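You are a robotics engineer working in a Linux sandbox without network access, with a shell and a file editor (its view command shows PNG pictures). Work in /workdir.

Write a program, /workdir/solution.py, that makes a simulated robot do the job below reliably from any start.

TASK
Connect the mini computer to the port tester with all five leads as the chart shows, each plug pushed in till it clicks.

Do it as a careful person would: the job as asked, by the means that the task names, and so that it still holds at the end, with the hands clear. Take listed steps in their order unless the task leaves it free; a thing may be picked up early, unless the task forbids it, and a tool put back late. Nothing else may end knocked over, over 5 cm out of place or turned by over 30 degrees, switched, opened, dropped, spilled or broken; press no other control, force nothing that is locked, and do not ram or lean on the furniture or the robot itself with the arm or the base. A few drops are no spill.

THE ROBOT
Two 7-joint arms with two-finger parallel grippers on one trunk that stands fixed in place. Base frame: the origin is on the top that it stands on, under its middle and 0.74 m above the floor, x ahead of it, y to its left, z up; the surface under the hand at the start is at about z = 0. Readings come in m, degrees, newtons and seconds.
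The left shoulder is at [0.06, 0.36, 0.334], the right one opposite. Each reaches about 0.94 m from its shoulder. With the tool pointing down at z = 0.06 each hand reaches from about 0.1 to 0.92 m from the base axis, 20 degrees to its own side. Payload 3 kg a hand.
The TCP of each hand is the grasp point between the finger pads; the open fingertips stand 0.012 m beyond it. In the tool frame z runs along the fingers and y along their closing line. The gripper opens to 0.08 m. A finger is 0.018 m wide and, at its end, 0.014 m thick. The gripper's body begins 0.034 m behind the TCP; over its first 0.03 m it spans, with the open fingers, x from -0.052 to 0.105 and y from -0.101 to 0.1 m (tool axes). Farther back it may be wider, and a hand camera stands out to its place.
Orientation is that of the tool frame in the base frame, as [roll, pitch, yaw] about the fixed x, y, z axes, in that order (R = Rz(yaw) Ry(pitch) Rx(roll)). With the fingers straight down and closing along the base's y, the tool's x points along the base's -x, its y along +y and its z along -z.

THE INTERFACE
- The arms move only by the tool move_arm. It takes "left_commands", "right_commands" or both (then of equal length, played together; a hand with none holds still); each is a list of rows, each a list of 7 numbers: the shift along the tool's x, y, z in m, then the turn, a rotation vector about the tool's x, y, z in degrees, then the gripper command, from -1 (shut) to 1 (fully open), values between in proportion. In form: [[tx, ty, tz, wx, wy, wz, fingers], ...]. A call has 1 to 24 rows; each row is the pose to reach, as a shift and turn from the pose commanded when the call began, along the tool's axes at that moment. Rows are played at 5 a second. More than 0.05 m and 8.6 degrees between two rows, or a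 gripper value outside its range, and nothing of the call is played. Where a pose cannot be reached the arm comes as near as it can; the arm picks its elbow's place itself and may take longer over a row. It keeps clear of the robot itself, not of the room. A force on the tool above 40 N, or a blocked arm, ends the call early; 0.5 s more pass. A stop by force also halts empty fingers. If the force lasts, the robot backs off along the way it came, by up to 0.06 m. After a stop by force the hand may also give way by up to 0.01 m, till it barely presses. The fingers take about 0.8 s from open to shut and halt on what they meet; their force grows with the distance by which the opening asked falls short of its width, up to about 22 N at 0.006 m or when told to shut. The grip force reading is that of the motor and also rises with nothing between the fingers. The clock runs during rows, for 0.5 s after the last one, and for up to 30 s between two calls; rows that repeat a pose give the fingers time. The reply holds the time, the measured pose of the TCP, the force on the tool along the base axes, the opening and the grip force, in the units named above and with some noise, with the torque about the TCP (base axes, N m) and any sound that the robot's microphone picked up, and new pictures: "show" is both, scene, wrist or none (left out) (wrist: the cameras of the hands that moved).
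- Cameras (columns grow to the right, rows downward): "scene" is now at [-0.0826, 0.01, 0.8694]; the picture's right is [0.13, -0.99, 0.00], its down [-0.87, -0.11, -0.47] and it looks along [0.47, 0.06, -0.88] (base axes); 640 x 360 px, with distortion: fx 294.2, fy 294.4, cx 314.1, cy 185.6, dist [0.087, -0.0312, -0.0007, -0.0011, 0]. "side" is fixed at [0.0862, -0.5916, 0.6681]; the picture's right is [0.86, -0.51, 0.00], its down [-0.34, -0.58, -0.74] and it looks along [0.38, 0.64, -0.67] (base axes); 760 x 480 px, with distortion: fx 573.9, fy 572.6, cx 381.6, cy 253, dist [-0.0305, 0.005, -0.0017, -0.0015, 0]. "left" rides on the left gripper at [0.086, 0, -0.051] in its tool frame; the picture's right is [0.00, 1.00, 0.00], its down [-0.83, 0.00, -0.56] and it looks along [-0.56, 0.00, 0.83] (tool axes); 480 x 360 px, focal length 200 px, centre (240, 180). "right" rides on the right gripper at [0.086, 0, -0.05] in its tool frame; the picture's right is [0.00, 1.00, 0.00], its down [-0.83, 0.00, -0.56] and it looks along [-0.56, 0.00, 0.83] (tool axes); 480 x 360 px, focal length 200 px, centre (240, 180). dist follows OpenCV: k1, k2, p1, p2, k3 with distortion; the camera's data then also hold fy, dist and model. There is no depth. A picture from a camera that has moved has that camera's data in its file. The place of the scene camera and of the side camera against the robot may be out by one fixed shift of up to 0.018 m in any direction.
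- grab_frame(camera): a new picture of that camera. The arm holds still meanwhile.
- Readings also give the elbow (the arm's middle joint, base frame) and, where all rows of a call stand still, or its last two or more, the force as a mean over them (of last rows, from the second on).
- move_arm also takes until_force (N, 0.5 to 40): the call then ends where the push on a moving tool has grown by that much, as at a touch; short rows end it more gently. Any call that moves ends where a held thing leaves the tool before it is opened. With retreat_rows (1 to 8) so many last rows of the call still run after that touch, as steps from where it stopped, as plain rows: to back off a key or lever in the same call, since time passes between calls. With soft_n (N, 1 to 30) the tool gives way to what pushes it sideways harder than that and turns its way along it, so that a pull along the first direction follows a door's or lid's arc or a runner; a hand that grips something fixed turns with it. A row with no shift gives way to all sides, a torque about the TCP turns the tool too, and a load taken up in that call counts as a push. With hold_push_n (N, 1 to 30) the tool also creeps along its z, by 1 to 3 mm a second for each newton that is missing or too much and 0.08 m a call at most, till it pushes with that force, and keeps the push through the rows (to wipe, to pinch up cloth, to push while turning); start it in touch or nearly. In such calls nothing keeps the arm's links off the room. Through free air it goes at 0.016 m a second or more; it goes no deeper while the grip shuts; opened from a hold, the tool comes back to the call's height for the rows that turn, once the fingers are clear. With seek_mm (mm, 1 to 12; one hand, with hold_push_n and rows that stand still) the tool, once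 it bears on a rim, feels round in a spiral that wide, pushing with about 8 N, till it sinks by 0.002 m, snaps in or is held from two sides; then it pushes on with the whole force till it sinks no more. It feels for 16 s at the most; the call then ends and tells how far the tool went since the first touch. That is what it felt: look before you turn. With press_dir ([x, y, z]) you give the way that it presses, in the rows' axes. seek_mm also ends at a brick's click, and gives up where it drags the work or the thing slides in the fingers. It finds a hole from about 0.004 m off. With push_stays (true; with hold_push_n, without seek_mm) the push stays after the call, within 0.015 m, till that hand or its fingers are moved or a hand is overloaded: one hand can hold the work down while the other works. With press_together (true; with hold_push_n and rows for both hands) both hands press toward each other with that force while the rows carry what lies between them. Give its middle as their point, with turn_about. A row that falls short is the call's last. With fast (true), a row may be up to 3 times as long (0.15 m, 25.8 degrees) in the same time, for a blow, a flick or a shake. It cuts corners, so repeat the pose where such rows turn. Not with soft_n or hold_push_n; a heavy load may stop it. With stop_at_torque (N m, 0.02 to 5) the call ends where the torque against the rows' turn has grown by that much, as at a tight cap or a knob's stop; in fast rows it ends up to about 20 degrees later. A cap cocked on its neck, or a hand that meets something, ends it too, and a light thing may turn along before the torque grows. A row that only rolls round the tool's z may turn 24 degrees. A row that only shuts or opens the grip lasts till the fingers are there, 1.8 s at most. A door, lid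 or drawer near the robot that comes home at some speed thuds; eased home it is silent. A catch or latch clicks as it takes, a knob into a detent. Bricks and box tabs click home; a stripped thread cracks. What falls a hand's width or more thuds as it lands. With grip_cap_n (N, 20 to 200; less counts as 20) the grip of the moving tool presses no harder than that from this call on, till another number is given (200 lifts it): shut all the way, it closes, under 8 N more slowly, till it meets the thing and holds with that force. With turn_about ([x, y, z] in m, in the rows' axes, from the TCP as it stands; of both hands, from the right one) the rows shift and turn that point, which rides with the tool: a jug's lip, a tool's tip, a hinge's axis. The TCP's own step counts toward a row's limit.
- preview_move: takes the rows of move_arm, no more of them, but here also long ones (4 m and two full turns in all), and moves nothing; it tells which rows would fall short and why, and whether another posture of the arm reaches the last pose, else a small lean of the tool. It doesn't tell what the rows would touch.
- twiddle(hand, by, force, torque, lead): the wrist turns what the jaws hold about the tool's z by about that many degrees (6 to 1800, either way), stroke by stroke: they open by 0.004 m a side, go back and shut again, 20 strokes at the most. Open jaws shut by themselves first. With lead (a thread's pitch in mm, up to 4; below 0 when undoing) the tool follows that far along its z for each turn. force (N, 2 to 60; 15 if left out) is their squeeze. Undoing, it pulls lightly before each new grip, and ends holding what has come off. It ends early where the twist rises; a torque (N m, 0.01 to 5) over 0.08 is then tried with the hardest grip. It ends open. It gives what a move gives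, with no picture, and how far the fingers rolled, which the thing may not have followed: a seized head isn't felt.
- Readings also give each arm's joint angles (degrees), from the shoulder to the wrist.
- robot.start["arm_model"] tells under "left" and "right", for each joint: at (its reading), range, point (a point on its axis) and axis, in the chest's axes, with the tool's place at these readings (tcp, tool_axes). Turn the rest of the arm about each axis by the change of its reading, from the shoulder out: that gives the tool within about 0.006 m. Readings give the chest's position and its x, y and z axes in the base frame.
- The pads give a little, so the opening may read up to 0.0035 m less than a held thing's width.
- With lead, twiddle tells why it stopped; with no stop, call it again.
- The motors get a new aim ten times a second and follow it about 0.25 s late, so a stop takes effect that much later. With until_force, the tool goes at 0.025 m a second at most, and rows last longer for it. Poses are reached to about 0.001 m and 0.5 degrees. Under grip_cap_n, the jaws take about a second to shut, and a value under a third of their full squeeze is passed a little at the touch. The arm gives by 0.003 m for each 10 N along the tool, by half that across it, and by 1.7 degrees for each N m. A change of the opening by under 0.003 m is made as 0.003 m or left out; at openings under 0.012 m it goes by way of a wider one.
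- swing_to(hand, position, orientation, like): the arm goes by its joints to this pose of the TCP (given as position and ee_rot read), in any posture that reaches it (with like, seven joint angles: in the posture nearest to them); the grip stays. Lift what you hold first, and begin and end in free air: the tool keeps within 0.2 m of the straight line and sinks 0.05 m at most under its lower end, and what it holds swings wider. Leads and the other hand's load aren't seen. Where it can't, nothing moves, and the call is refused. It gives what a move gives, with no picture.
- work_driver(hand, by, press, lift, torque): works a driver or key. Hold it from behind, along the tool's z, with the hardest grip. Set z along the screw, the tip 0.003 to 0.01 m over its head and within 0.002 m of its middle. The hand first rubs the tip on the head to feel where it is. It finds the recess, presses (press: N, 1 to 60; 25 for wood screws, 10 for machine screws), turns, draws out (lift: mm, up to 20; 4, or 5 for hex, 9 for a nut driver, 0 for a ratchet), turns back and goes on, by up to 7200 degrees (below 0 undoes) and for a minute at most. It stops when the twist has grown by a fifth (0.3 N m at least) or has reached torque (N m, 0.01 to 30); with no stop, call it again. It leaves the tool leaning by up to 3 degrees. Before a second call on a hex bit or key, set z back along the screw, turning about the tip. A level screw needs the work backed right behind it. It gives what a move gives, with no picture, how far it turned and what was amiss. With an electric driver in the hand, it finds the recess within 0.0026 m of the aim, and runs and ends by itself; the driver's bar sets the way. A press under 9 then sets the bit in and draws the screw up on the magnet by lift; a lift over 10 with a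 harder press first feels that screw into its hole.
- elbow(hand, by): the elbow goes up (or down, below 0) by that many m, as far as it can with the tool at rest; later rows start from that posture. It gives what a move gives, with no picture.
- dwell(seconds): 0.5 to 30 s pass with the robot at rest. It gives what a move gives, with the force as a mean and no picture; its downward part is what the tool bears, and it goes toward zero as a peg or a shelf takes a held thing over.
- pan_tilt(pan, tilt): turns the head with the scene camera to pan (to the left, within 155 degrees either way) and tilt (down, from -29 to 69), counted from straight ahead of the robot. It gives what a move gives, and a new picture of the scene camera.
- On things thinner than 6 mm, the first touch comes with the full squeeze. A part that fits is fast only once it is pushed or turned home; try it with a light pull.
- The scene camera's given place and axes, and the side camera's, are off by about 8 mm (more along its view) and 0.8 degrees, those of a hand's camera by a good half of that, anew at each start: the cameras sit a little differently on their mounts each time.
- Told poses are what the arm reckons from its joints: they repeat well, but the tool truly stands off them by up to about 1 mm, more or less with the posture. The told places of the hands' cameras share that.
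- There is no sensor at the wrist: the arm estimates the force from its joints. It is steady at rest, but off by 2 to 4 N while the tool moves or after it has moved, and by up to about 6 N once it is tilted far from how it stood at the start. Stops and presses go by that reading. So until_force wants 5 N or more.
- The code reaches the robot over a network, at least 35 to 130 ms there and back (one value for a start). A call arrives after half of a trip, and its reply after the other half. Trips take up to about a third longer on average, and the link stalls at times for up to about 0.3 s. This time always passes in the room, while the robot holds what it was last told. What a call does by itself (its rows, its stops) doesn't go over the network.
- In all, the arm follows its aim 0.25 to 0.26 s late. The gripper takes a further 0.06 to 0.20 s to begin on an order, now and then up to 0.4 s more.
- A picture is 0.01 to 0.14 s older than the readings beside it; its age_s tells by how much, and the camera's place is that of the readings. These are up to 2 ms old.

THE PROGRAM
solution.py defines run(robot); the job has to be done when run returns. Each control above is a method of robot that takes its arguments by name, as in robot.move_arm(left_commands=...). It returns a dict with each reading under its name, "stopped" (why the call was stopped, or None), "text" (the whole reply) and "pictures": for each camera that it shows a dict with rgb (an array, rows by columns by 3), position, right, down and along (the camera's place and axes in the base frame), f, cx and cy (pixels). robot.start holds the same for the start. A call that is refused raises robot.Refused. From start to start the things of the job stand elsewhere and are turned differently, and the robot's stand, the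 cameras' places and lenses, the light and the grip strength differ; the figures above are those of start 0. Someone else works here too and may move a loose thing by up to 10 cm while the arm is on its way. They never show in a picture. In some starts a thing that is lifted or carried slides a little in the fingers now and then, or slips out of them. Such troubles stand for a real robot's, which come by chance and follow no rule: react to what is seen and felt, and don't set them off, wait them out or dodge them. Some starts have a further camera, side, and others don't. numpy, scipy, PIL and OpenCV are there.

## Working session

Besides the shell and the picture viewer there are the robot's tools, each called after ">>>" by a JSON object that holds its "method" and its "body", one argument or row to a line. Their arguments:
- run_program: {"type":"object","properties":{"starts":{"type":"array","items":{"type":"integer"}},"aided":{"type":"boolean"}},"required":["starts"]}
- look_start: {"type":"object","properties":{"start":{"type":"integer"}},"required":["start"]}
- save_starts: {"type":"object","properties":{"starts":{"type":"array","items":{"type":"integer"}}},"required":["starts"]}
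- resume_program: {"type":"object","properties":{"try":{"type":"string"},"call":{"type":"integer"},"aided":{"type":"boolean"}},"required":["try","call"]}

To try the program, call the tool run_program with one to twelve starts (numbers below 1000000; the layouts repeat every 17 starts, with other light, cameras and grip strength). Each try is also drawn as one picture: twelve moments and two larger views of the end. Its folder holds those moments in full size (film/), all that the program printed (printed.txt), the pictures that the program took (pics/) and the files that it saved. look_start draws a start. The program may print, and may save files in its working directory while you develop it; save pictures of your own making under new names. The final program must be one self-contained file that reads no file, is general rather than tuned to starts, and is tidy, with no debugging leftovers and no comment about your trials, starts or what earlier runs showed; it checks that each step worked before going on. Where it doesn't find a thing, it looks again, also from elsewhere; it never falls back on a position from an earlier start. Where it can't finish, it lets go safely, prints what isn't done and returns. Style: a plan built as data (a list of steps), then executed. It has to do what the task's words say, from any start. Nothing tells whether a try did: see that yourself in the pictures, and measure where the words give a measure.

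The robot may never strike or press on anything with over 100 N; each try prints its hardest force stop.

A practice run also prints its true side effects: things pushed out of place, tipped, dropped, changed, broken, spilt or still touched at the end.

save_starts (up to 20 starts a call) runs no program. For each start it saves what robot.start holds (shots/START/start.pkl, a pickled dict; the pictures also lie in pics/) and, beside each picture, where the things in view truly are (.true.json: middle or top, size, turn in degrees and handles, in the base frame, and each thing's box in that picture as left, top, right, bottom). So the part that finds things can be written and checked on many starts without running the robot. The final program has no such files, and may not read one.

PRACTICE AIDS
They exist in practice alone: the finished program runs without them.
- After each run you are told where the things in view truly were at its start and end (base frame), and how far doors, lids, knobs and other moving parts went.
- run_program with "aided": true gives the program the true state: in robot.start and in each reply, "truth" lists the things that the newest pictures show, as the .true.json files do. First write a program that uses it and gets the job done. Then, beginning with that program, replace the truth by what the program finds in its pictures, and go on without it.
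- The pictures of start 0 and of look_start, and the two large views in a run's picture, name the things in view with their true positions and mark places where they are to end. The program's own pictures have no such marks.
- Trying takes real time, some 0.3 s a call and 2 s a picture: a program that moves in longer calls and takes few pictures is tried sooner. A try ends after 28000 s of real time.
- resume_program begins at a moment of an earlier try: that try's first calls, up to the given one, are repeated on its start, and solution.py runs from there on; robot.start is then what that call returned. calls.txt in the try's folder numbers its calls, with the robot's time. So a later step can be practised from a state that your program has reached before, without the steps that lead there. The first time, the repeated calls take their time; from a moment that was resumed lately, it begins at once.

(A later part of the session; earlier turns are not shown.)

```bash
cd /workdir; cat src/b_panel.py src/c_leads.py src/d_room.py
```

```text
# ---------------------------------------------------------------- finding the boxes and their sockets

def panel_of(boxes):
    """The frame midway between the two boxes' frames."""
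    return Pose(np.mean([box.p for box in boxes.values()], 0), boxes["computer"].R)


def socket_frame(boxes, colour, name):
    return boxes[name] @ Pose(SOCKETS[name, CHART[colour]], np.eye(3))


def hole_shape(port, y, z):
    width, height = HOLE_SIZE[port]
    if height is None:
        return np.hypot(y, z) < width / 2
    return (abs(y) < width / 2) & (abs(z) < height / 2)


def face_pattern(points):
    """The brightness to expect on the front faces: dark case, beige case, pale strips, black holes."""
    y, z = points[..., 1], points[..., 2]
    pattern = np.full(y.shape, 0.3, np.float32)
    for name, box in BOXES.items():
        pattern[abs(y - box["y"]) < BOX_WIDTH / 2] = 0.1 if name == "computer" else 0.65
        pattern[(abs(y - box["y"]) < 0.09) & (abs(z - SOCKET_HEIGHT) < 0.0095)] = 0.8
    for (name, port), place in SOCKETS.items():
        pattern[hole_shape(port, y - BOXES[name]["y"] - place[1], z - place[2])] = 0.1
    return pattern


def search_boxes(view):
    """The boxes' frames that best explain a view of both their fronts, and how well (up to 1)."""
    cell = 0.002
    half = BOXES["computer"]["y"] + BOX_WIDTH / 2
    fine = face_pattern(face_grid(np.arange(-half, half, cell / 4), np.arange(0.004, 0.048, cell / 4)))
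    pattern = cv2.resize(cv2.GaussianBlur(fine, (0, 0), 3), None, fx=0.25, fy=0.25, interpolation=cv2.INTER_AREA)
    grey = np.sqrt(view.rgb.mean(2))
    ys, zs = np.arange(-0.5, 0.5, cell), np.arange(-0.01, 0.062, cell)
    grid = face_grid(ys, zs)

    def match(x, heading):
        frame = Pose([x, view.pose.p[1], 0.0], turn("z", heading))
        face = sample(grey, view.project(frame.apply(grid)))
        _, score, _, (col, row) = cv2.minMaxLoc(cv2.matchTemplate(face, pattern, cv2.TM_CCOEFF_NORMED))
        offset = [0.0, ys[col] + half - 0.375 * cell, zs[row] - 0.004 - 0.375 * cell]
        return score, x, heading, Pose(frame.apply(offset), frame.R)

    first = lambda found: found[0]
    start = view.pose.p[0]
    _, x, heading, _ = max((match(x, a) for x in np.arange(start + 0.08, start + 0.42, 0.008)
                            for a in range(-20, 21, 2)), key=first)
    score, _, _, frame = max((match(x + dx, heading + da) for dx in np.arange(-0.008, 0.0081, 0.002)
                              for da in np.arange(-1.5, 1.6, 0.5)), key=first)
    return {name: Pose(frame.apply([0.0, box["y"], 0.0]), frame.R) for name, box in BOXES.items()}, score


def find_hole(view, box, socket, reach):
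    """How much (up to 1) a socket looks empty within `reach` of where it should be, and its middle's pixel."""
    cell = 0.0003
    place = SOCKETS[socket]
    ys, zs = np.arange(-44, 45) * cell, np.arange(-26, 27) * cell
    pad = int(reach / cell)
    grid = face_grid(np.arange(-44 - pad, 45 + pad) * cell, np.arange(-26 - pad, 27 + pad) * cell)
    pixels = view.project(box.apply(place + grid))
    if not view.inside(pixels[pad:-pad, pad:-pad]).all():
        return 0.0, None
    pixel_size = view.pose.local(box.apply(place))[2] / view.f
    shape = hole_shape(socket[1], *np.meshgrid(ys, zs)).astype(np.float32)
    pattern = -cv2.GaussianBlur(shape, (0, 0), 0.9 * pixel_size / cell)
    scores = cv2.matchTemplate(sample(view.rgb, pixels).mean(2), pattern, cv2.TM_CCOEFF_NORMED)
    _, score, _, (col, row) = cv2.minMaxLoc(scores)
    if not (0 < col < 2 * pad and 0 < row < 2 * pad):
        return 0.0, None
    peak = lambda a, b, c: 0.5 * (a - c) / min(a - 2 * b + c, -1e-9)
    dy = (col - pad + peak(*scores[row, col - 1:col + 2])) * cell
    dz = (row - pad + peak(*scores[row - 1:row + 2, col])) * cell
    return score, view.project(box.apply(place + [0.0, dy, dz]))


def find_holes(view, boxes, reach):
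    found = {socket: find_hole(view, boxes[socket[0]], socket, reach) for socket in SOCKETS}
    return {socket: pixel for socket, (score, pixel) in found.items() if score > 0.8}


def calibrate(sightings, boxes, mount):
    """Fit the camera's place on its mount and the boxes' frames to (view, holes) pairs from one hand."""
    def frames(x):
        return {name: Pose([x[i], x[i + 1], x[6]], turn("z", np.degrees(x[i + 2]))) for name, i in zip(BOXES, (7, 10))}

    def misfit(x):
        now = frames(x)
        errors = [(view.remounted(x[:6]).project([now[s[0]].apply(SOCKETS[s]) for s in holes])
                   - list(holes.values())).ravel() for view, holes in sightings if holes]
        apart = now["computer"].local(now["tester"].p)[:2] - [0.0, BOXES["tester"]["y"] - BOXES["computer"]["y"]]
        slack = np.r_[x[:7] / [0.005, 0.005, 0.009, 0.01, 0.01, 0.01, 0.001], apart / 0.002, (x[9] - x[12]) / 0.01]
        return np.concatenate(errors + [0.3 * slack])

    guess = np.concatenate([mount, [0.0]] + [np.r_[box.p[:2], np.radians(box.heading)] for box in boxes.values()])
    fit = least_squares(misfit, guess, loss="soft_l1", f_scale=0.4, x_scale=0.001)
    return frames(fit.x), fit.x[:6], np.median(abs(fit.fun))


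def lid_picture(view, box, name, margin=0):
    """The fine detail on the front part of a box's lid as seen from straight above, at a millimetre a pixel."""
    grid = level_grid(np.arange(-3 - margin, 50 + margin), np.arange(-103 - margin, 104 + margin), 1000 * BOXES[name]["height"])
    grey = np.log(sample(view.rgb, view.project(box.apply(grid / 1000))).mean(2) + 8)
    return cv2.GaussianBlur(grey, (0, 0), 1) - cv2.GaussianBlur(grey, (0, 0), 4)


def box_motion(view, box, name, lid):
    """How a box has moved in its own frame, judged by an earlier picture of its lid; None if it has not."""
    margin, found = 45, []
    for twist in np.arange(-20, 20.1, 0.5):
        turned = Pose(np.zeros(3), turn("z", twist))
        _, score, _, (col, row) = cv2.minMaxLoc(cv2.matchTemplate(lid_picture(view, box @ turned, name, margin), lid, cv2.TM_CCOEFF_NORMED))
        found.append((score, Pose(turned.apply([row - margin, col - margin, 0]) / 1000, turned.R)))
    score, motion = max(found, key=lambda match: match[0])
    return motion if score > 0.55 and (np.linalg.norm(motion.p) > 0.0018 or abs(motion.heading) > 1.2) else None


# ---------------------------------------------------------------- finding the leads

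FINGER_ROW = 228
MAT_NEAR, MAT_HALF_WIDTH = 0.04, 0.58
CELL, CABLE_THICKNESS = 0.001, 0.004
ARM_FEET = [([-0.1, side * 0.36 - 0.09, 0.0], [0.135, side * 0.36 + 0.09, 0.14]) for side in (1, -1)]
DOUBTFUL_SCORE, SURE_SCORE, SURE_SCORE_OF_BLACK = 0.4, 1.0, 0.75


def disc(radius):
    return (np.hypot(*np.mgrid[-radius:radius + 1, -radius:radius + 1]) < radius + 0.5).astype(np.uint8)


def tints(view):
    """For each lead's colour, how much (0 to 1) each pixel has of it, judged against the mat around it."""
    rgb = view.rgb + 4
    smooth = np.log(cv2.GaussianBlur(rgb, (0, 0), 1.0))
    hue = smooth[..., ::2] - smooth[..., 1:2]
    greenish = hue[(hue.max(-1) < -0.03) & (hue.min(-1) > -0.4)]
    hue -= np.median(greenish, 0) if len(greenish) else 0.0
    bare = cv2.erode((np.linalg.norm(hue, axis=-1) < 0.08).astype(np.float32), np.ones((3, 3)))
    weighted = np.dstack([rgb * bare[..., None], bare])
    spread = cv2.GaussianBlur(weighted, (0, 0), 7) + 0.01 * cv2.blur(weighted, (101, 101)) + 1e-9
    r, g, b = np.moveaxis(cv2.GaussianBlur(rgb, (0, 0), 0.6) * spread[..., 3:] / spread[..., :3], -1, 0)
    share = {"red": (r - 1.25 * np.maximum(g, b) + 0.2) / 1.1, "blue": (b - 1.15 * np.maximum(r, g) + 0.1) / 0.65,
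             "green": (g - np.maximum(r, b) - 0.03) / 0.36, "white": (np.minimum(np.minimum(r, g), b) - 1.15) / 0.7}
    share = {colour: np.clip(value, 0, 1) for colour, value in share.items()}
    other = np.clip(3 * np.max(list(share.values()), 0), 0, 1)
    fringe = cv2.dilate(other, disc(2)) * np.clip((np.maximum(np.maximum(r, g), b) - 0.62) / 0.15, 0, 1)
    greyness = np.clip(hue @ np.float32([4.6, 2.9]), 0, 1)
    groove = cv2.morphologyEx(np.minimum(g, 1.1), cv2.MORPH_BLACKHAT, np.ones((7, 7)))
    darkness = (np.clip((1.3 - g) / 0.3, 0, 1) * np.clip(1.5 * greyness - 0.2, 0, 1)
                + np.clip((groove - 0.08) / 0.16, 0, 1) * np.clip((1 - g) / 0.17, 0, 1) * (0.4 + greyness))
    share["black"] = np.clip(darkness, 0, 1) * (1 - np.maximum(other, fringe))
    return {colour: value.astype(np.float32) for colour, value in share.items()}


@dataclass(eq=False)
class Plug:
    """A loose plug; its frame lies in the middle of its body, with x towards the nose."""
    colour: str
    pose: Pose
    score: float = 0.0

    @property
    def kind(self):
        return KINDS[self.colour]

    @property
    def sure(self):
        return self.score > (SURE_SCORE_OF_BLACK if self.colour == "black" else SURE_SCORE)

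    @property
    def place(self):
        return flat(self.pose.p)

    @property
    def way(self):
        return towards(self.pose.heading)

    @property
    def points(self):
        """Places that cover its body and nose."""
        kind = self.kind
        body = level_grid(np.linspace(-0.5, 0.5, 9) * kind.body, np.linspace(-0.5, 0.5, 5) * kind.width)
        nose = level_grid(kind.body / 2 + np.linspace(0.3, 1, 3) * kind.nose, np.linspace(-0.3, 0.3, 3) * kind.width)
        return self.place + self.way * np.r_[flat(body).ravel(), flat(nose).ravel()]


def plug_pattern(kind):
    """Places around a plug and the weight with which its colour there speaks for the plug."""
    half, side, span = kind.body / 2, kind.width / 2, np.linspace
    parts = [(span(0.002 - half, half - 0.002, 9), [0.0015 - side, side - 0.0015], 0.85),
             (span(0.002 - half, half - 0.002, 9), [-side / 3, side / 3], 0.2),
             (span(-half, half, 7), [-side - 0.005, side + 0.005], -0.8),
             (span(half + kind.nose, half + kind.nose + 0.015, 5) + 0.004, span(-0.003, 0.003, 3), -0.6),
             (span(half + 0.004, half + kind.nose, 3), [-side, 0.0, side], -0.2),
             (span(-half - 0.022, -half - 0.004, 6), [-0.001, 0.001], 0.3),
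             (span(-half - 0.014, -half - 0.006, 3), [-0.008, 0.008], -0.25)]
    places = [flat(level_grid(xs, ys)).ravel() for xs, ys, _ in parts]
    return np.concatenate(places), np.concatenate([np.full(len(p), part[2] / len(p)) for p, part in zip(places, parts)])


def body_corners(kind):
    half = np.array([kind.body, kind.width, kind.height]) / 2
    return corners(-half, half)


def nose_corners(kind):
    return corners([kind.body / 2, -0.4 * kind.width, -0.4 * kind.height],
                   [kind.body / 2 + kind.nose, 0.4 * kind.width, 0.4 * kind.height])


def outline_contrast(view, tint, points):
    """How much more of a colour lies just inside than just outside the outline of these points."""
    hull = cv2.convexHull(view.project(points).astype(np.float32))[:, 0]
    edges = np.roll(hull, -1, 0) - hull
    lengths = np.linalg.norm(edges, axis=1) + 1e-6
    outward = np.stack([edges[:, 1], -edges[:, 0]], 1) / lengths[:, None]
    rim = hull[:, None] + edges[:, None] * np.linspace(0.08, 0.92, 9)[:, None]
    across = np.array([-2.6, -1.6, -0.6, 0.6, 1.6, 2.6])
    pixels = rim[:, :, None] + outward[:, None, None] * across[:, None]
    contrast = sample(tint, pixels.reshape(len(hull), -1, 2)).reshape(pixels.shape[:3]) @ -np.sign(across) / 3
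    return contrast.mean(1) @ lengths / lengths.sum()


def fit_plug(view, tint, plug, leeway):
    """The pose near a plug's whose outline fits best; `leeway` is the likely error in each shift and turn.

    The shaded sides of a white plug hardly look white, so its top alone may give the outline."""
    body, fits = body_corners(plug.kind), []
    for shape in [body] + [body[body[:, 2] > 0]] * (plug.colour == "white"):
        def merit(x):
            return outline_contrast(view, tint, plug.pose.nudged(x * leeway).apply(shape)) - 0.01 * x @ x

        x = np.zeros(6)
        for size in (0.8, 0.8, 0.4, 0.4, 0.2, 0.2, 0.1, 0.05):
            for axis in np.eye(6)[np.flatnonzero(leeway)]:
                x = max((x + k * size * axis for k in (0, -1, 1, -2, 2)), key=merit)
        fits.append((merit(x), plug.pose.nudged(x * leeway)))
    return max(fits, key=lambda fit: fit[0])[1]


class Scene:
    """The loose plugs and, for each lead, places on its cable, as seen in some views."""

    def __init__(self, views, boxes, plugged):
        middle = panel_of(boxes).p
        self.origin = np.array([MAT_NEAR, middle[1] - MAT_HALF_WIDTH])
        grid = level_grid(*map(np.arange, self.origin, middle[:2] + [BOX_DEPTH, MAT_HALF_WIDTH], [CELL] * 2), CABLE_THICKNESS)
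        maps = {colour: np.zeros(grid.shape[:2], np.float32) for colour in KINDS}
        nearest = np.full(grid.shape[:2], np.inf)
        source, tinted = np.zeros(grid.shape[:2], int), [tints(view) for view in views]
        for index, view in enumerate(views):
            pixels, offset = view.project(grid), grid - view.pose.p
            coarseness = np.linalg.norm(offset, axis=-1) ** 3 / offset[..., 2] ** 2
            better = (sample(self.open_mat(view, boxes, plugged), pixels) > 0.5) & (coarseness < nearest)
            better &= view.inside(pixels) & (coarseness < 1.5)
            nearest[better], source[better] = coarseness[better], index
            for colour, tint in tinted[index].items():
                maps[colour][better] = sample(tint, pixels)[better]
        self.anchors = {colour: [flat(socket_frame(boxes, colour, name).apply([-0.04, 0, 0]))
                                 for name in BOXES if (colour, name) in plugged] for colour in CHART}
        self.plugs = [plug for colour in KINDS for plug in self.find_plugs(maps, colour)]
        for plug in self.plugs:
            index = source[tuple(np.clip(self.cells(plug.pose.p), 0, np.array(source.shape) - 1))]
            plug.pose = fit_plug(views[index], tinted[index][plug.colour], plug, [0.003, 0.002, 0, 0, 0, 0.06])
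            self.erase(maps, plug, views[index])
        self.cables = {colour: self.cable(flat(grid), tint) for colour, tint in maps.items()}

    def cells(self, points):
        return np.round((points[..., :2] - self.origin) / CELL).astype(np.int32)

    @staticmethod
    def open_mat(view, boxes, plugged):
        """The pixels that show neither the robot, nor the boxes, nor a plug in its socket."""
        mask = np.ones(view.rgb.shape[:2], np.float32)
        mask[FINGER_ROW:] = 0
        blocks = [(boxes[name], [-0.002, -0.103, 0], [0.3, 0.103, box["height"] + 0.002]) for name, box in BOXES.items()]
        blocks += [(box, [0.008, -0.13, 0], [0.3, 0.13, 0.01]) for box in boxes.values()]
        blocks += [(box, [0.13, -0.22, 0], [0.3, 0.22, 0.3]) for box in boxes.values()]
        blocks += [(Pose(np.zeros(3), np.eye(3)), low, high) for low, high in ARM_FEET]
        blocks += [(boxes[name], SOCKETS[name, CHART[colour]] - [0.034, 0.012, 0.008],
                    SOCKETS[name, CHART[colour]] + [0, 0.012, 0.008]) for colour, name in plugged]
        for frame, low, high in blocks:
            points = frame.apply(list(product(*np.linspace(low, high, 8).T)))
            points = points[view.pose.local(points)[:, 2] > 0.01]
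            if len(points):
                cv2.fillConvexPoly(mask, cv2.convexHull(view.project(points).round().astype(np.int32)), 0)
        return mask

    def find_plugs(self, maps, colour):
        """The loose plugs of a colour; a black one's nose often shines, and a cable looks thick where it rises to a socket."""
        kind, anchors, found = KINDS[colour], self.anchors[colour], []
        pattern, weights = plug_pattern(kind)
        thick, soft = (cv2.GaussianBlur(maps[colour], (0, 0), blur) for blur in (4, 1))
        shine = cv2.GaussianBlur(maps["white"], (0, 0), 1.5) * (colour == "black")
        while thick.max() > 0.38 and len(found) < 30:
            row, col = np.unravel_index(thick.argmax(), thick.shape)
            cv2.circle(thick, (int(col), int(row)), 12, 0, -1)
            best = np.r_[self.origin + np.array([row, col]) * CELL, 0.0]
            for shift, angles in ((0.004, np.arange(0, 360, 15)), (0.0016, [-8, -4, 0, 4, 8]), (0.0005, [-2, -1, 0, 1, 2])):
                steps = np.arange(-2, 3) * shift
                tries = best + np.array(list(product(steps, steps, angles)))
                spots = flat(tries)[:, None] + towards(tries[:, 2:]) * np.r_[pattern, kind.body / 2 + kind.nose / 2]
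                cells = (np.dstack([spots.imag, spots.real]) - self.origin[::-1]) / CELL
                scores = sample(soft, cells[:, :-1]) @ weights + 0.15 * sample(shine, cells[:, -1:])[:, 0]
                best = tries[scores.argmax()]
            found.append(Plug(colour, Pose([*best[:2], kind.height / 2], turn("z", best[2])), scores.max()))
        plugs = []
        for plug in sorted(found, key=lambda plug: -plug.score):
            likely = plug.score > DOUBTFUL_SCORE and all(abs(plug.place - anchor) > (0.03 if plug.sure else 0.1) for anchor in anchors)
            if likely and all(abs(plug.place - other.place) > 0.03 for other in plugs):
                plugs.append(plug)
        return plugs[:2 - len(anchors)]

    def erase(self, maps, plug, view):
        """Take a plug out of the maps; its shaded sides can look black, and its metal nose white too."""
        body, nose = body_corners(plug.kind), nose_corners(plug.kind)
        for colour, shape, rim in ((plug.colour, np.r_[body, nose], 4), ("black", np.r_[body, nose], 3), ("white", nose, 4)):
            hidden = self.cells(view.on_level(view.project(plug.pose.apply(shape)), CABLE_THICKNESS))
            outline = cv2.convexHull(np.ascontiguousarray(hidden[:, ::-1]))
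            cv2.fillConvexPoly(maps[colour], outline, 0)
            cv2.polylines(maps[colour], [outline], True, 0, 2 * rim)

    @staticmethod
    def cable(places, tint):
        """The places that have a colour, without specks and thin shadows."""
        solid = cv2.morphologyEx((tint > 0.3).astype(np.uint8), cv2.MORPH_OPEN, np.ones((3, 3)))
        _, patch, sizes, _ = cv2.connectedComponentsWithStats(solid)
        return places[::2, ::2][((tint > 0.5) & (solid > 0) & (sizes[patch, cv2.CC_STAT_AREA] > 40))[::2, ::2]]


# ---------------------------------------------------------------- where a hand can go

LEAN = 12.0
GRASP_SETBACK = 0.02
FINGER_WIDTH, FINGER_THICKNESS, FINGERTIP = 0.018, 0.014, 0.012
LEAST_GAP, MOST_GAP = 0.003, 0.008
TRAVEL_HEIGHT, MAT_GAP = 0.115, 0.001

HAND_OUTLINE = np.concatenate([part.reshape(-1, 3) for part in (
    level_grid([-0.009, 0.0, 0.009], [-0.014, 0.0, 0.014], FINGERTIP),
    level_grid([-0.01, 0.01], [-0.02, 0.02], -0.012),
    level_grid([-0.02, 0.02], np.linspace(-0.101, 0.101, 15), -0.034),
    level_grid([-0.032, 0.032], np.linspace(-0.101, 0.101, 9), -0.06),
    level_grid([-0.052], [-0.03, 0.0, 0.03], -0.046),
    level_grid([0.05, 0.08, 0.105], [-0.022, 0.022], -0.036))])


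def on_mat(places, axes):
    """The TCP positions that put the fingertips just above the mat, with their middle at these places."""
    height = MAT_GAP + FINGERTIP * abs(axes[..., 2, 2]) + FINGER_WIDTH / 2 * abs(axes[..., 2, 0])
    return raised(places - FINGERTIP * flat(axes[..., 2]), height)


def grasp_pose(kind, places, ways):
    """The TCP positions and tool axes for gripping plugs that lie at these places and point these ways."""
    axes = tool_down(np.degrees(np.angle(ways)), LEAN)
    tips = places + ways * (kind.body / 2 - GRASP_SETBACK + FINGERTIP * np.sin(np.radians(LEAN)))
    return on_mat(tips, axes), axes


class Room:
    """The fixed things that a hand has to keep clear of, as upright blocks."""

    def __init__(self, boxes, plugged):
        panel, base = panel_of(boxes), Pose(np.zeros(3), np.eye(3))
        self.blocks = [(boxes["computer"], [0.0, -0.13], [0.4, 0.101], BOXES["computer"]["height"]),
                       (boxes["tester"], [0.0, -0.101], [0.4, 0.101], BOXES["tester"]["height"]),
                       (panel, [0.008, -0.235], [0.4, 0.235], 0.02),
                       (panel, [0.14, -0.33], [0.5, 0.33], 0.35),
                       (panel, [-1.0, MAT_HALF_WIDTH], [1.0, 1.0], 1.0)]
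        self.blocks += [(base, np.add(low[:2], -0.005), np.add(high[:2], [0.033, 0.005]), 0.4) for low, high in ARM_FEET]
        for colour, name in plugged:
            y, half = SOCKETS[name, CHART[colour]][1], KINDS[colour].width / 2 + 0.002
            self.blocks.append((boxes[name], [-0.065, y - half], [0.1, y + half], SOCKET_HEIGHT + 0.007))

    def clearance(self, positions, axes):
        """For each tool pose, the level distance between the hand and the nearest block (below 0: inside)."""
        points = positions[..., None, :] + HAND_OUTLINE @ np.swapaxes(axes, -1, -2)
        least = np.full(points.shape[:-1], 0.1)
        for frame, low, high, top in self.blocks:
            local = (flat(points) - flat(frame.p)) / towards(frame.heading)
            dx = np.maximum(low[0] - local.real, local.real - high[0])
            dy = np.maximum(low[1] - local.imag, local.imag - high[1])
            distance = np.where((dx > 0) & (dy > 0), np.hypot(dx, dy), np.maximum(dx, dy))
            least = np.where(points[..., 2] < top + 0.005, np.minimum(least, distance), least)
        return least.min(-1)
```

```bash
cd /workdir; cat dev/watch.py dev/x_main.py dev/b1.py dev/mkres.py dev/pv.py dev/rd.py dev/lg.py; ls runs/016_start102 | head -30
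```

```text
# ---- development watchdog
import time as _time, pickle as _pickle
class Budget(BaseException): pass
class Watch:
    def __init__(s, robot, calls, secs):
        s._r, s._calls, s._secs, s._t0, s._n = robot, calls, secs, _time.time(), 0
        s.start, s.Refused = robot.start, robot.Refused
        s.log = []; s.spent = {}
    def __getattr__(s, name):
        f = getattr(s._r, name)
        def g(**kw):
            s._n += 1
            if s._n > s._calls or _time.time() - s._t0 > s._secs: raise Budget()
            t = _time.time()
            try: r = f(**kw)
            finally:
                e = s.spent.setdefault(name, [0, 0.0]); e[0] += 1; e[1] += _time.time() - t
            s.log.append((s._n, name, kw, {k: ({c: {a: b for a, b in p.items() if a != 'rgb'} for c, p in v.items()} if k == 'pictures' else v) for k, v in r.items() if k != 'text' or name == 'preview_move'}))
            return r
        return g
    def done(s):
        _pickle.dump(s.log, open('log.pkl', 'wb'))
        print('real %.0f s' % (_time.time() - s._t0), {k: (v[0], round(v[1])) for k, v in s.spent.items()})

_run = run
_plan = Planner.plan
_dump = []
def _plan2(self):
    o = _plan(self); other = self.other_arm
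    d = dict(n=_W._n, plug=(self.plug.colour, self.plug.pose.p, self.plug.pose.heading, self.plug.score), box=self.box, h=o.cost, way=o.way, plugged=set(_J.plugged),
             cables=self.scene.cables, plugs=[(p.colour, p.pose.p, p.pose.heading, p.score) for p in self.scene.plugs], panel=self.panel.p,
             steps=[(s.action, {k: (v.p, v.R) if isinstance(v, Pose) else v.hand if isinstance(v, Arm) else v for k, v in s.details.items() if k != 'plug'}) for s in o.steps])
    _dump.append(d)
    print('#%d c%d %s>%s %s h%d s%.2f %s %.3f %s' % (len(_dump) - 1, _W._n, self.plug.colour, self.box[0], (self.plug.pose.p[:2] * 1000).round(), self.plug.pose.heading, self.plug.score, o.way, o.cost,
          'other' if o.steps and o.steps[0].details['arm'] is other else ''))
    return o
Planner.plan = _plan2
_sinit = Setback.__init__
def _sinit2(self, text):
    _sinit(self, text)
    if _dump: _dump[-1].setdefault('end', text)
    _notes.append((_W._n, text))
Setback.__init__ = _sinit2
_notes = []
_init = Job.__init__
def _init2(self, robot):
    global _J
    _J = self; _init(self, robot)
Job.__init__ = _init2
_again = Job.push_again
def _again2(self, colour, box):
    p = self.arm.pose.p; c = self.rig.clicks; _again(self, colour, box)
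    print('again c%d %s>%s' % (_W._n, colour, box[0]), ((self.arm.pose.p - p) * 1000).round(1), self.arm.reading('contact_force'), self.rig.clicks - c)
Job.push_again = _again2
_motion = box_motion
def box_motion(view, box, name, lid):
    m = _motion(view, box, name, lid)
    sc = cv2.matchTemplate(lid_picture(view, box @ m if m else box, name, 2), lid, cv2.TM_CCOEFF_NORMED).max()
    print('  look c%d %s lid %.2f' % (_W._n, name[0], sc), m and ((m.p * 1000).round(1), round(m.heading, 1)), ' '.join('%.2f' % find_hole(view, box @ m if m else box, (name, p), 0.006)[0] for p in CHART.values()))
    return m
def run(robot):
    global _W
    _W = Watch(robot, CALLS, SECS)
    try: _run(_W)
    except Budget: print('BUDGET', sorted(_J.plugged))
    finally:
        _W.done()
        _pickle.dump(dict(rounds=_dump, notes=_notes, cal={h: (a.mount, {n: (b.p, b.R) for n, b in (a.boxes or {}).items()}) for h, a in _J.rig.arms.items()}), open('info.pkl', 'wb'))
CALLS, SECS = 1100, 4200
def _run(robot):
    job = restore(robot, CAL, [('white','computer'),('green','tester'),('black','computer'),('blue','computer'),('blue','tester'),('red','computer'),('black','tester')], 'right')
    arm = job.arm; arm.opening = 0.0
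    arm.move(arm.pose.shifted([-0.088, 0.034, 0]), step=0.008, rest=0, until_force=8)
    job.let_go()
    job.inspect()
    # push again with ease
    job.to_push = [('blue','computer')]; job.execute(job.steps_for_connected_plug())
    # drag the computer by a plug
    job.to_push = [('black','computer')]; st = job.steps_for_connected_plug(); job.execute(st[:1]); job.shut_fingers()
    arm.move(arm.pose.shifted([-0.02, 0.012, 0]), step=0.002); job.let_go()
    job.inspect()
    job.to_push = [('black','computer'), ('white','computer')]
    while job.to_push:
        try: job.execute(job.steps_for_connected_plug())
        except Setback as e: print(e); job.free_the_hand()
        job.inspect()
        if _W._n > 110: break
# usage: mkres.py RUN body.py  -> solution.py with CAL of RUN and the body's _run
import sys,pickle,glob,numpy as np
cal=pickle.load(open(sys.argv[1]+'/info.pkl','rb'))['cal']
cal={h:(m.tolist(),{n:(p.tolist(),R.tolist()) for n,(p,R) in b.items()}) for h,(m,b) in cal.items()}
res=open('/workdir/dev/x_res.py').read(); res=res[res.index('def restore('):]
src=''.join(open(f).read() for f in sorted(glob.glob('/workdir/src/*.py'))+['/workdir/dev/watch.py','/workdir/dev/x_main.py'])
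open('/workdir/solution.py','w').write(src+res+'\nCAL = %r\n'%cal+open(sys.argv[2]).read())
import sys
exec(open('/workdir/dev/t2.py').read())
F=picfiles(sys.argv[1]); ns=[min(k for k in F if k>=int(a)) for a in sys.argv[2:]]; print(ns)
show('/workdir/v/a.png',[load(F[n]).rgb*1.2 for n in ns],3)
import sys
__name__='x'
exec(open('/workdir/dev/t8.py').read())
d=sys.argv[1]; R=pickle.load(open(d+'/info.pkl','rb'))['rounds']
a,b=(int(sys.argv[2]),int(sys.argv[3])) if len(sys.argv)>2 else (0,99)
sel=[(i,r) for i,r in enumerate(R) if a<=i<=b]
cols=3 if len(sel)>8 else 2
show('/workdir/v/a.png',[drawround(r,470 if cols==3 else 700,'#%d'%i) for i,r in sel],cols)
import sys,pickle,numpy as np
L=pickle.load(open(sys.argv[1]+'/log.pkl','rb')); a,b=int(sys.argv[2]),int(sys.argv[3])
for n,name,kw,r in L:
    if not a<=n<=b: continue
    h='left' if 'left_commands' in kw or kw.get('hand')=='left' or kw.get('camera')=='left' else 'right'
    if name=='grab_frame': print(n,'pic',h); continue
    o={k:v for k,v in kw.items() if 'commands' not in k and k not in('hand','like','press_dir','orientation','position')}
    print(n,name[:5],h[0],len(kw.get(h+'_commands',[])),o,(np.array(r[h+'_position'])*1000).round(1),r[h+'_ee_rot'],'F',r[h+'_contact_force'],'w',r[h+'_gripper_width'],'t',r['clock'],r.get('heard',''),(r['stopped'] or '')[8:110],[v for k,v in r.items() if 'first touch' in k] or '', r[h+'_joint angles'] if len(sys.argv)>4 else '')
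calls.txt
film
film.png
info.pkl
log.pkl
pics
printed.txt
solution.py
```

```bash
cd /workdir; grep -v "^ *\[" runs/016_start102/printed.txt | cut -c1-200 | sed -n 1,200p | tail -120
```

```text
  look c12 c lid 0.98 None 0.97 0.99 0.98 0.98 0.96
  look c14 t lid 0.99 None 0.98 0.98 0.99 0.98 0.97
  look c28 c lid 0.98 None 0.98 0.99 0.99 0.98 0.97
  look c30 t lid 1.00 None 0.97 0.98 0.98 0.98 0.95
#0 c40 white>t [ 405. -139.] h-69 s1.27 sweep 0.014 
#1 c63 black>c [398. 292.] h105 s0.93 sweep 0.018 
#2 c83 black>c [376. 291.] h96 s0.95 shift 0.003 
#3 c101 white>t [ 353. -132.] h-60 s1.28 sweep 0.016 
#4 c124 black>c [392. 294.] h72 s0.99 shift 0.005 
#5 c143 white>t [ 326. -138.] h-50 s1.28 shift 0.004 
Trying again, as the fingers came down on something.
  look c151 c lid 0.95 None 0.97 0.99 0.98 0.99 0.95
  look c153 t lid 0.97 None 0.98 0.99 0.98 0.99 0.97
#6 c161 white>t [ 326. -139.] h-51 s1.28 shift 0.011 
#7 c180 white>t [348. -89.] h-11 s1.27 connect 0.000 
#8 c201 black>t [ 295. -149.] h-72 s0.89 shift 0.003 
#9 c221 black>c [393. 296.] h74 s0.99 shift 0.012 
#10 c241 black>t [ 242. -132.] h-110 s0.91 shift 0.004 
#11 c260 black>c [393. 311.] h77 s0.97 shift 0.008 
#12 c280 black>t [ 229. -129.] h-116 s0.94 connect 0.000 
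#13 c301 blue>t [208. -72.] h-99 s1.28 connect 0.000 
#14 c323 green>c [206. 228.] h100 s1.27 connect 0.000 
#15 c342 black>c [398. 350.] h87 s0.96 connect 0.000 
#16 c363 white>c [336. 348.] h80 s1.26 sweep 0.006 
#17 c391 white>c [337. 348.] h80 s1.25 connect 0.000 
#18 c409 blue>c [283. 317.] h75 s1.29 shift 0.002 
#19 c425 blue>c [301. 309.] h65 s1.28 connect 0.000 
#20 c446 green>t [ 306. -289.] h-73 s1.26 connect 0.000 
#21 c475 red>c [364. 248.] h47 s0.80 sweep 0.005 
Trying again, as the lead resists.
  look c492 c lid 0.90 None 0.51 0.65 0.00 0.98 0.44
  look c494 t lid 0.93 None 0.53 0.65 0.00 0.98 0.42
#22 c513 red>c [322. 260.] h77 s0.80 connect 0.000 
Trying again, as the plug stood on its edge.
  look c527 c lid 0.91 None 0.51 0.61 0.00 0.98 0.44
  look c530 t lid 0.97 None 0.53 0.65 0.00 0.98 0.43
#23 c554 red>c [298. 268.] h88 s0.81 connect 0.002 
Trying again, as the plug stood on its edge.
  look c569 c lid 0.94 None 0.50 0.63 0.00 0.98 0.44
  look c571 t lid 0.95 None 0.53 0.67 0.00 0.98 0.42
#24 c592 red>c [279. 267.] h99 s0.80 shift 0.002 
Trying again, as the plug stood on its edge.
  look c607 c lid 0.92 None 0.50 0.65 0.00 0.98 0.43
  look c611 t lid 0.96 None 0.54 0.66 0.00 0.98 0.43
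#25 c639 red>c [252. 250.] h116 s0.80 connect 0.004 
Trying again, as the plug stood on its edge.
  look c654 c lid 0.90 None 0.50 0.67 0.00 0.98 0.45
  look c658 t lid 0.93 None 0.54 0.63 0.00 0.98 0.41
#26 c680 red>t [ 354. -236.] h-75 s0.78 shift 0.002 
Trying again, as the plug stood on its edge.
  look c695 c lid 0.93 None 0.55 0.71 0.00 0.98 0.43
  look c699 t lid 0.96 None 0.57 0.67 0.00 0.98 0.45
#27 c718 red>t [ 365. -256.] h-77 s0.80 connect 0.000 
Trying again, as the plug stood on its edge.
  look c733 c lid 0.90 None 0.53 0.70 0.00 0.98 0.42
  look c736 t lid 0.98 None 0.57 0.67 0.00 0.98 0.46
#28 c756 red>t [ 380. -253.] h-73 s0.82 connect 0.002 
Trying again, as the plug stood on its edge.
  look c771 c lid 0.92 None 0.54 0.70 0.00 0.98 0.38
  look c774 t lid 0.97 None 0.57 0.70 0.00 0.98 0.46
#29 c794 red>t [ 395. -251.] h-70 s0.81 connect 0.004 
Trying again, as the plug stood on its edge.
  look c809 c lid 0.91 None 0.55 0.72 0.00 0.97 0.42
  look c812 t lid 0.98 None 0.57 0.70 0.00 0.98 0.48
#30 c836 red>c [251. 228.] h103 s0.82 shift 0.004 
Trying again, as the plug stood on its edge.
  look c851 c lid 0.95 None 0.50 0.65 0.00 0.98 0.47
  look c854 t lid 0.94 None 0.54 0.63 0.00 0.98 0.41
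#31 c878 red>c [220. 224.] h122 s0.83 connect 0.006 
Trying again, as the plug stood on its edge.
  look c893 c lid 0.92 None 0.50 0.66 0.00 0.98 0.44
  look c897 t lid 0.92 None 0.53 0.66 0.00 0.98 0.40
#32 c910 red>c [200. 212.] h132 s0.79 shift 0.006 
Trying again, as the plug stood on its edge.
  look c926 c lid 0.88 None 0.50 0.65 0.00 0.98 0.44
  look c928 t lid 0.93 None 0.53 0.66 0.00 0.98 0.42
#33 c942 red>c [178. 189.] h147 s0.82 tow 0.007 
#34 c963 red>c [202. 171.] h152 s1.26 connect 0.008 
#35 c984 red>t [ 413. -246.] h-67 s1.27 shift 0.004 
#36 c1001 red>t [ 386. -252.] h-84 s1.28 shift 0.006 
#37 c1019 red>t [ 371. -257.] h-90 s1.27 shift 0.008 
#38 c1037 red>t [ 373. -274.] h-90 s1.28 connect 0.006 
again c1057 green>t [ 0.2  0.3 -0.3] [-3.4, -0.1, 1.0] 0
again c1067 blue>t [-0.1 -0.3 -0.1] [-3.0, -1.7, 0.5] 0
again c1077 black>t [ 0.2  0.2 -0.1] [-4.9, 0.5, 0.9] 0
again c1087 white>t [ 0.2  0.8 -0.4] [-3.7, 1.4, 0.3] 0
again c1100 red>c [ 0.6 -0.1 -1. ] [-3.2, -1.5, 2.4] 0
BUDGET [('black', 'computer'), ('black', 'tester'), ('blue', 'computer'), ('blue', 'tester'), ('green', 'computer'), ('green', 'tester'), ('red', 'computer'), ('red', 'tester'), ('white', 'computer'),
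real 3079 s {'swing_to': (43, 117), 'move_arm': (711, 2480), 'elbow': (136, 139), 'grab_frame': (210, 189)}
```

```bash
cd /workdir; grep -c "stood on its edge" runs/*/printed.txt | grep -v ":0"; for f in $(grep -l "stood on its edge" runs/*/printed.txt); do echo $f; grep -B1 -A3 "stood on its edge" $f | grep "^#" | cut -c1-100 | head -8; done; python dev/lg.py runs/016_start102 513 524; sed -n '/def restore/,$p' dev/x_res.py
```

```text
runs/012_start69/printed.txt:1
runs/016_start102/printed.txt:11
runs/012_start69/printed.txt
#39 c796 white>t [275. -47.] h-8 s1.02 shift 0.005 
#40 c812 red>t [ 284. -326.] h-54 s1.27 tow 0.009 
#41 c835 red>t [ 272. -170.] h-17 s1.28 connect 0.006 
runs/016_start102/printed.txt
#22 c513 red>c [322. 260.] h77 s0.80 connect 0.000 
#23 c554 red>c [298. 268.] h88 s0.81 connect 0.002 
#24 c592 red>c [279. 267.] h99 s0.80 shift 0.002 
#25 c639 red>c [252. 250.] h116 s0.80 connect 0.004 
#26 c680 red>t [ 354. -236.] h-75 s0.78 shift 0.002 
#27 c718 red>t [ 365. -256.] h-77 s0.80 connect 0.000 
#28 c756 red>t [ 380. -253.] h-73 s0.82 connect 0.002 
#29 c794 red>t [ 395. -251.] h-70 s0.81 connect 0.004 
513 pic right
514 move_ r 3 {} [321.4 253.8 115.1] [-179.9, 11.8, -102.8] F [0.4, 0.0, 1.6] w 0.0301 t 1048.0    
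515 move_ r 3 {} [320.6 254.9  59.8] [179.9, 12.1, -102.8] F [0.7, 0.8, 1.9] w 0.0301 t 1049.3    
516 move_ r 8 {'until_force': 8} [320.8 254.1  28.7] [179.9, 12.1, -102.8] F [-0.1, 1.5, 0.4] w 0.0301 t 1051.5    
517 move_ r 12 {'until_force': 6} [320.9 254.3  14.3] [179.9, 12.0, -103.3] F [-0.6, 0.9, 1.9] w 0.0301 t 1054.5    
518 move_ r 2 {} [320.9 254.4  14.3] [-179.9, 11.6, -103.3] F [0.2, 0.5, 1.6] w 0.0084 t 1055.9    
519 move_ r 6 {'until_force': 10} [311.5 261.9  34.4] [-179.9, 11.7, -96.3] F [-1.0, 0.5, 0.3] w 0.0084 t 1060.8    
520 move_ r 8 {'until_force': 6} [311.7 261.7  14.2] [-179.9, 11.7, -96.1] F [0.6, 1.0, 1.8] w 0.0084 t 1063.2  in row 8 (right hand): the force on the tool changed by as much as was asked; the commanded pose now l  
521 move_ r 2 {} [311.7 261.7  14.1] [-179.9, 11.7, -96.1] F [0.6, 1.0, 1.4] w 0.0242 t 1064.6    
522 move_ r 12 {'until_force': 6} [288.  264.8  24.4] [-179.9, 11.7, -96.1] F [-1.4, -1.8, 0.6] w 0.0245 t 1067.6    
523 move_ r 2 {} [288.  264.8  24.3] [-179.9, 11.7, -96.1] F [-1.5, -1.7, 0.4] w 0.0313 t 1068.8    
524 move_ r 10 {'until_force': 6} [288.4 264.1 100.3] [-179.9, 11.7, -96.2] F [0.0, -0.1, 0.5] w 0.0313 t 1072.5    
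def restore(robot, cal, plugged, hand):
    robot.start["arm_model"] = {h: dict(point=[[0.06, 0.36 * SIDE[h], 0.0]]) for h in HANDS}
    robot.start.setdefault("chest position", [0, 0, 0.334])
    job = Job(robot); job.plugged = list(plugged); job.rig.clicks = len(plugged)
    for h, (mount, boxes) in cal.items():
        job.rig.arms[h].mount = np.array(mount); job.rig.arms[h].boxes = {n: Pose(p, np.array(R)) for n, (p, R) in boxes.items()}
    job.arm = job.rig.arms[hand]; job.rig.arms[OTHER[hand]].parked = True
    return job
```

```bash
cd /workdir; python dev/lg.py runs/016_start104 262 305 | cut -c1-260
```

```text
262 pic right
263 move_ r 3 {} [217.5  95.6 115.2] [-180.0, 11.9, -91.3] F [-0.6, -0.6, 0.0] w 0.0312 t 542.1    
264 move_ r 3 {} [217.5  96.   59.3] [179.9, 12.3, -91.3] F [-0.3, -1.8, -0.7] w 0.0312 t 543.4    
265 move_ r 8 {'until_force': 8} [217.1  95.8  29. ] [179.9, 11.8, -91.3] F [0.6, -0.1, 0.8] w 0.0312 t 545.6    
266 move_ r 12 {'until_force': 6} [217.2  95.7  14.7] [180.0, 11.8, -91.3] F [0.9, -1.1, -0.2] w 0.0312 t 548.6    
267 move_ r 2 {} [217.2  95.6  14.7] [179.9, 12.3, -91.3] F [0.3, -1.0, 0.6] w 0.0142 t 549.8    
268 move_ r 16 {'until_force': 10} [372.6  98.8  70.3] [-179.9, 14.3, -179.8] F [-1.0, -0.6, -1.9] w 0.014 t 559.0    
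269 move_ r 10 {'until_force': 8} [390.4  98.6  37.5] [-179.9, 14.3, 179.8] F [0.2, -0.3, -1.3] w 0.014 t 561.7    
270 move_ r 12 {'until_force': 6} [405.3  98.5  36.8] [179.6, 14.3, -179.9] F [-0.7, -1.7, -1.3] w 0.014 t 565.0  in row 12 (right hand): the force on the tool changed by as much as was asked; the commanded pose now   
271 move_ r 5 {'hold_push_n': 28, 'seek_mm': 4} [408.6  97.4  36.4] [178.9, 13.5, -178.5] F [-0.5, 0.5, -1.2] w 0.014 t 575.5  in row 5 (right hand): it sank and bears again, or is held from two sides; the commanded pose is now t [[0.0031, -0.001, -0.0004]] 
272 move_ r 12 {'hold_push_n': 28} [410.4  97.4  35.2] [179.1, 13.0, -178.2] F [-25.3, -7.5, 2.3] w 0.014 t 578.5    
273 move_ r 5 {'hold_push_n': 3} [410.2  97.4  35.1] [178.9, 13.5, -178.3] F [-2.6, -0.7, -2.9] w 0.0138 t 580.2    
274 move_ r 12 {'hold_push_n': 28} [414.2  97.8  38.5] [178.9, 12.3, -178.5] F [-26.5, -7.2, 11.9] w 0.014 t 583.2    
275 move_ r 5 {'hold_push_n': 3} [414.   97.8  38.4] [178.7, 13.4, -178.7] F [-3.1, -3.3, 6.0] w 0.014 t 584.8    
276 move_ r 19 {'hold_push_n': 28} [415.1  97.8  38.5] [178.9, 12.6, -178.3] F [-24.2, -5.9, 4.8] w 0.014 t 589.2    
277 move_ r 5 {'hold_push_n': 3} [415.   97.8  38.4] [178.5, 13.2, -178.7] F [-2.9, -1.1, 3.4] w 0.014 t 590.8    
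278 move_ r 12 {'hold_push_n': 28} [422.9  98.   37.2] [179.0, 12.8, -178.5] F [-19.9, -2.8, 2.9] w 0.0144 t 593.8    
279 move_ r 5 {'hold_push_n': 3} [422.9  97.9  37.1] [178.9, 13.4, -178.4] F [-3.8, 2.0, -1.0] w 0.0144 t 595.5    
280 move_ r 18 {'until_force': 28} [393.   97.9  37.2] [179.8, 14.3, 179.7] F [0.3, -0.8, -2.4] w 0.0142 t 599.7    
281 move_ r 10 {'until_force': 6} [407.5  98.8  35.6] [179.8, 14.3, -179.8] F [-0.1, -1.7, -1.0] w 0.0142 t 602.3    
282 move_ r 5 {'hold_push_n': 28, 'seek_mm': 6} [426.   98.1  37.4] [179.7, 10.8, -180.0] F [-1.3, 0.2, 0.1] w 0.0142 t 609.1  in row 5 (right hand): the force on the tool passed its limit at 40 N (the readings are from after the [[0.0073, -0.0003, 0.0013]] 
283 move_ r 12 {'hold_push_n': 28} [426.   98.3  37.6] [-179.9, 10.6, -179.8] F [-27.1, -7.0, 6.8] w 0.0144 t 612.1    
284 move_ r 5 {'hold_push_n': 3} [425.9  98.3  37.5] [179.8, 11.0, -180.0] F [-3.1, 0.2, -0.2] w 0.0144 t 613.7    
285 move_ r 12 {'hold_push_n': 28} [426.8  98.3  38. ] [-179.9, 5.3, -179.9] F [-2.7, -0.7, -0.7] w 0.0144 t 615.9  in row 8 (right hand): the force on the tool passed its limit at 40 N (the readings are from after the  
286 move_ r 19 {'hold_push_n': 28} [427.   98.6  37.9] [-179.7, 4.2, -179.7] F [-29.6, -8.4, 7.1] w 0.0144 t 620.3    
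287 move_ r 5 {'hold_push_n': 3} [426.9  98.6  37.8] [-179.7, 5.0, -179.9] F [-4.0, -0.9, 0.3] w 0.0144 t 621.9    
288 move_ r 12 {'hold_push_n': 28} [427.   98.4  37.4] [-179.6, 4.6, -179.7] F [-25.8, -6.9, 4.6] w 0.0144 t 624.9    
289 move_ r 5 {'hold_push_n': 3} [427.   98.4  37.3] [-179.7, 5.2, -179.9] F [-2.7, 0.2, -2.6] w 0.0144 t 626.5    
290 move_ r 20 {'until_force': 28} [393.7  98.8  38.3] [179.7, 14.1, 180.0] F [0.3, 0.1, -1.3] w 0.0144 t 631.1    
291 move_ r 10 {'until_force': 6} [407.2  98.2  39.1] [179.7, 14.6, -180.0] F [-0.2, -0.1, -1.7] w 0.0144 t 633.8    
292 move_ r 5 {'hold_push_n': 28, 'seek_mm': 9} [425.8  98.   35.9] [-180.0, 9.9, -179.9] F [-1.6, 1.4, -1.9] w 0.0144 t 639.4  in row 5 (right hand): it sank and bears again, or is held from two sides; the commanded pose is now t [[0.0154, -0.0004, -0.0031]] 
293 move_ r 12 {'hold_push_n': 28} [425.9  98.2  36. ] [-179.8, 9.8, -179.8] F [-28.5, -8.1, 6.8] w 0.0144 t 642.4    
294 move_ r 5 {'hold_push_n': 3} [425.8  98.1  35.9] [-180.0, 10.2, -179.9] F [-1.0, -0.4, -0.6] w 0.0144 t 644.0    
295 move_ r 12 {'hold_push_n': 28} [426.3  98.4  35.1] [-179.7, 8.7, -179.9] F [-26.5, -7.9, 5.2] w 0.0144 t 647.1    
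296 move_ r 5 {'hold_push_n': 3} [426.1  98.3  35. ] [-179.9, 9.6, -179.9] F [-4.9, -1.6, -1.2] w 0.0144 t 648.7    
297 move_ r 19 {'hold_push_n': 28} [426.2  98.4  35.1] [-179.6, 9.1, -179.6] F [-27.8, -7.7, 3.1] w 0.0144 t 653.1    
298 move_ r 5 {'hold_push_n': 3} [426.1  98.3  35. ] [-179.8, 9.6, -179.8] F [-2.1, -0.1, -3.1] w 0.0144 t 654.7    
299 move_ r 12 {'hold_push_n': 28} [426.   98.4  35. ] [-179.6, 9.8, -179.7] F [-25.0, -6.3, 0.2] w 0.0144 t 657.8    
300 move_ r 5 {'hold_push_n': 3} [425.9  98.3  34.9] [-179.9, 10.3, -179.8] F [-3.9, 0.2, -5.1] w 0.0144 t 659.5    
301 move_ r 19 {'until_force': 28} [393.4  98.5  38.6] [179.9, 14.4, -179.9] F [0.2, -0.1, -0.6] w 0.0144 t 663.9    
302 move_ r 16 {'until_force': 10} [216.8  95.3  34.8] [179.8, 12.4, -90.7] F [-0.9, 0.0, -1.3] w 0.0144 t 674.3    
303 move_ r 8 {'until_force': 6} [217.6  95.1  14.5] [179.8, 12.4, -90.7] F [-0.4, -0.9, -0.6] w 0.0144 t 676.6    
304 move_ r 2 {} [217.6  95.1  14.5] [179.8, 12.4, -90.7] F [-0.4, -1.0, -0.7] w 0.0216 t 678.0    
305 move_ r 11 {'until_force': 6} [217.5  95.4  99.6] [179.8, 12.4, -90.7] F [0.7, -1.7, -1.3] w 0.0214 t 682.0    
```

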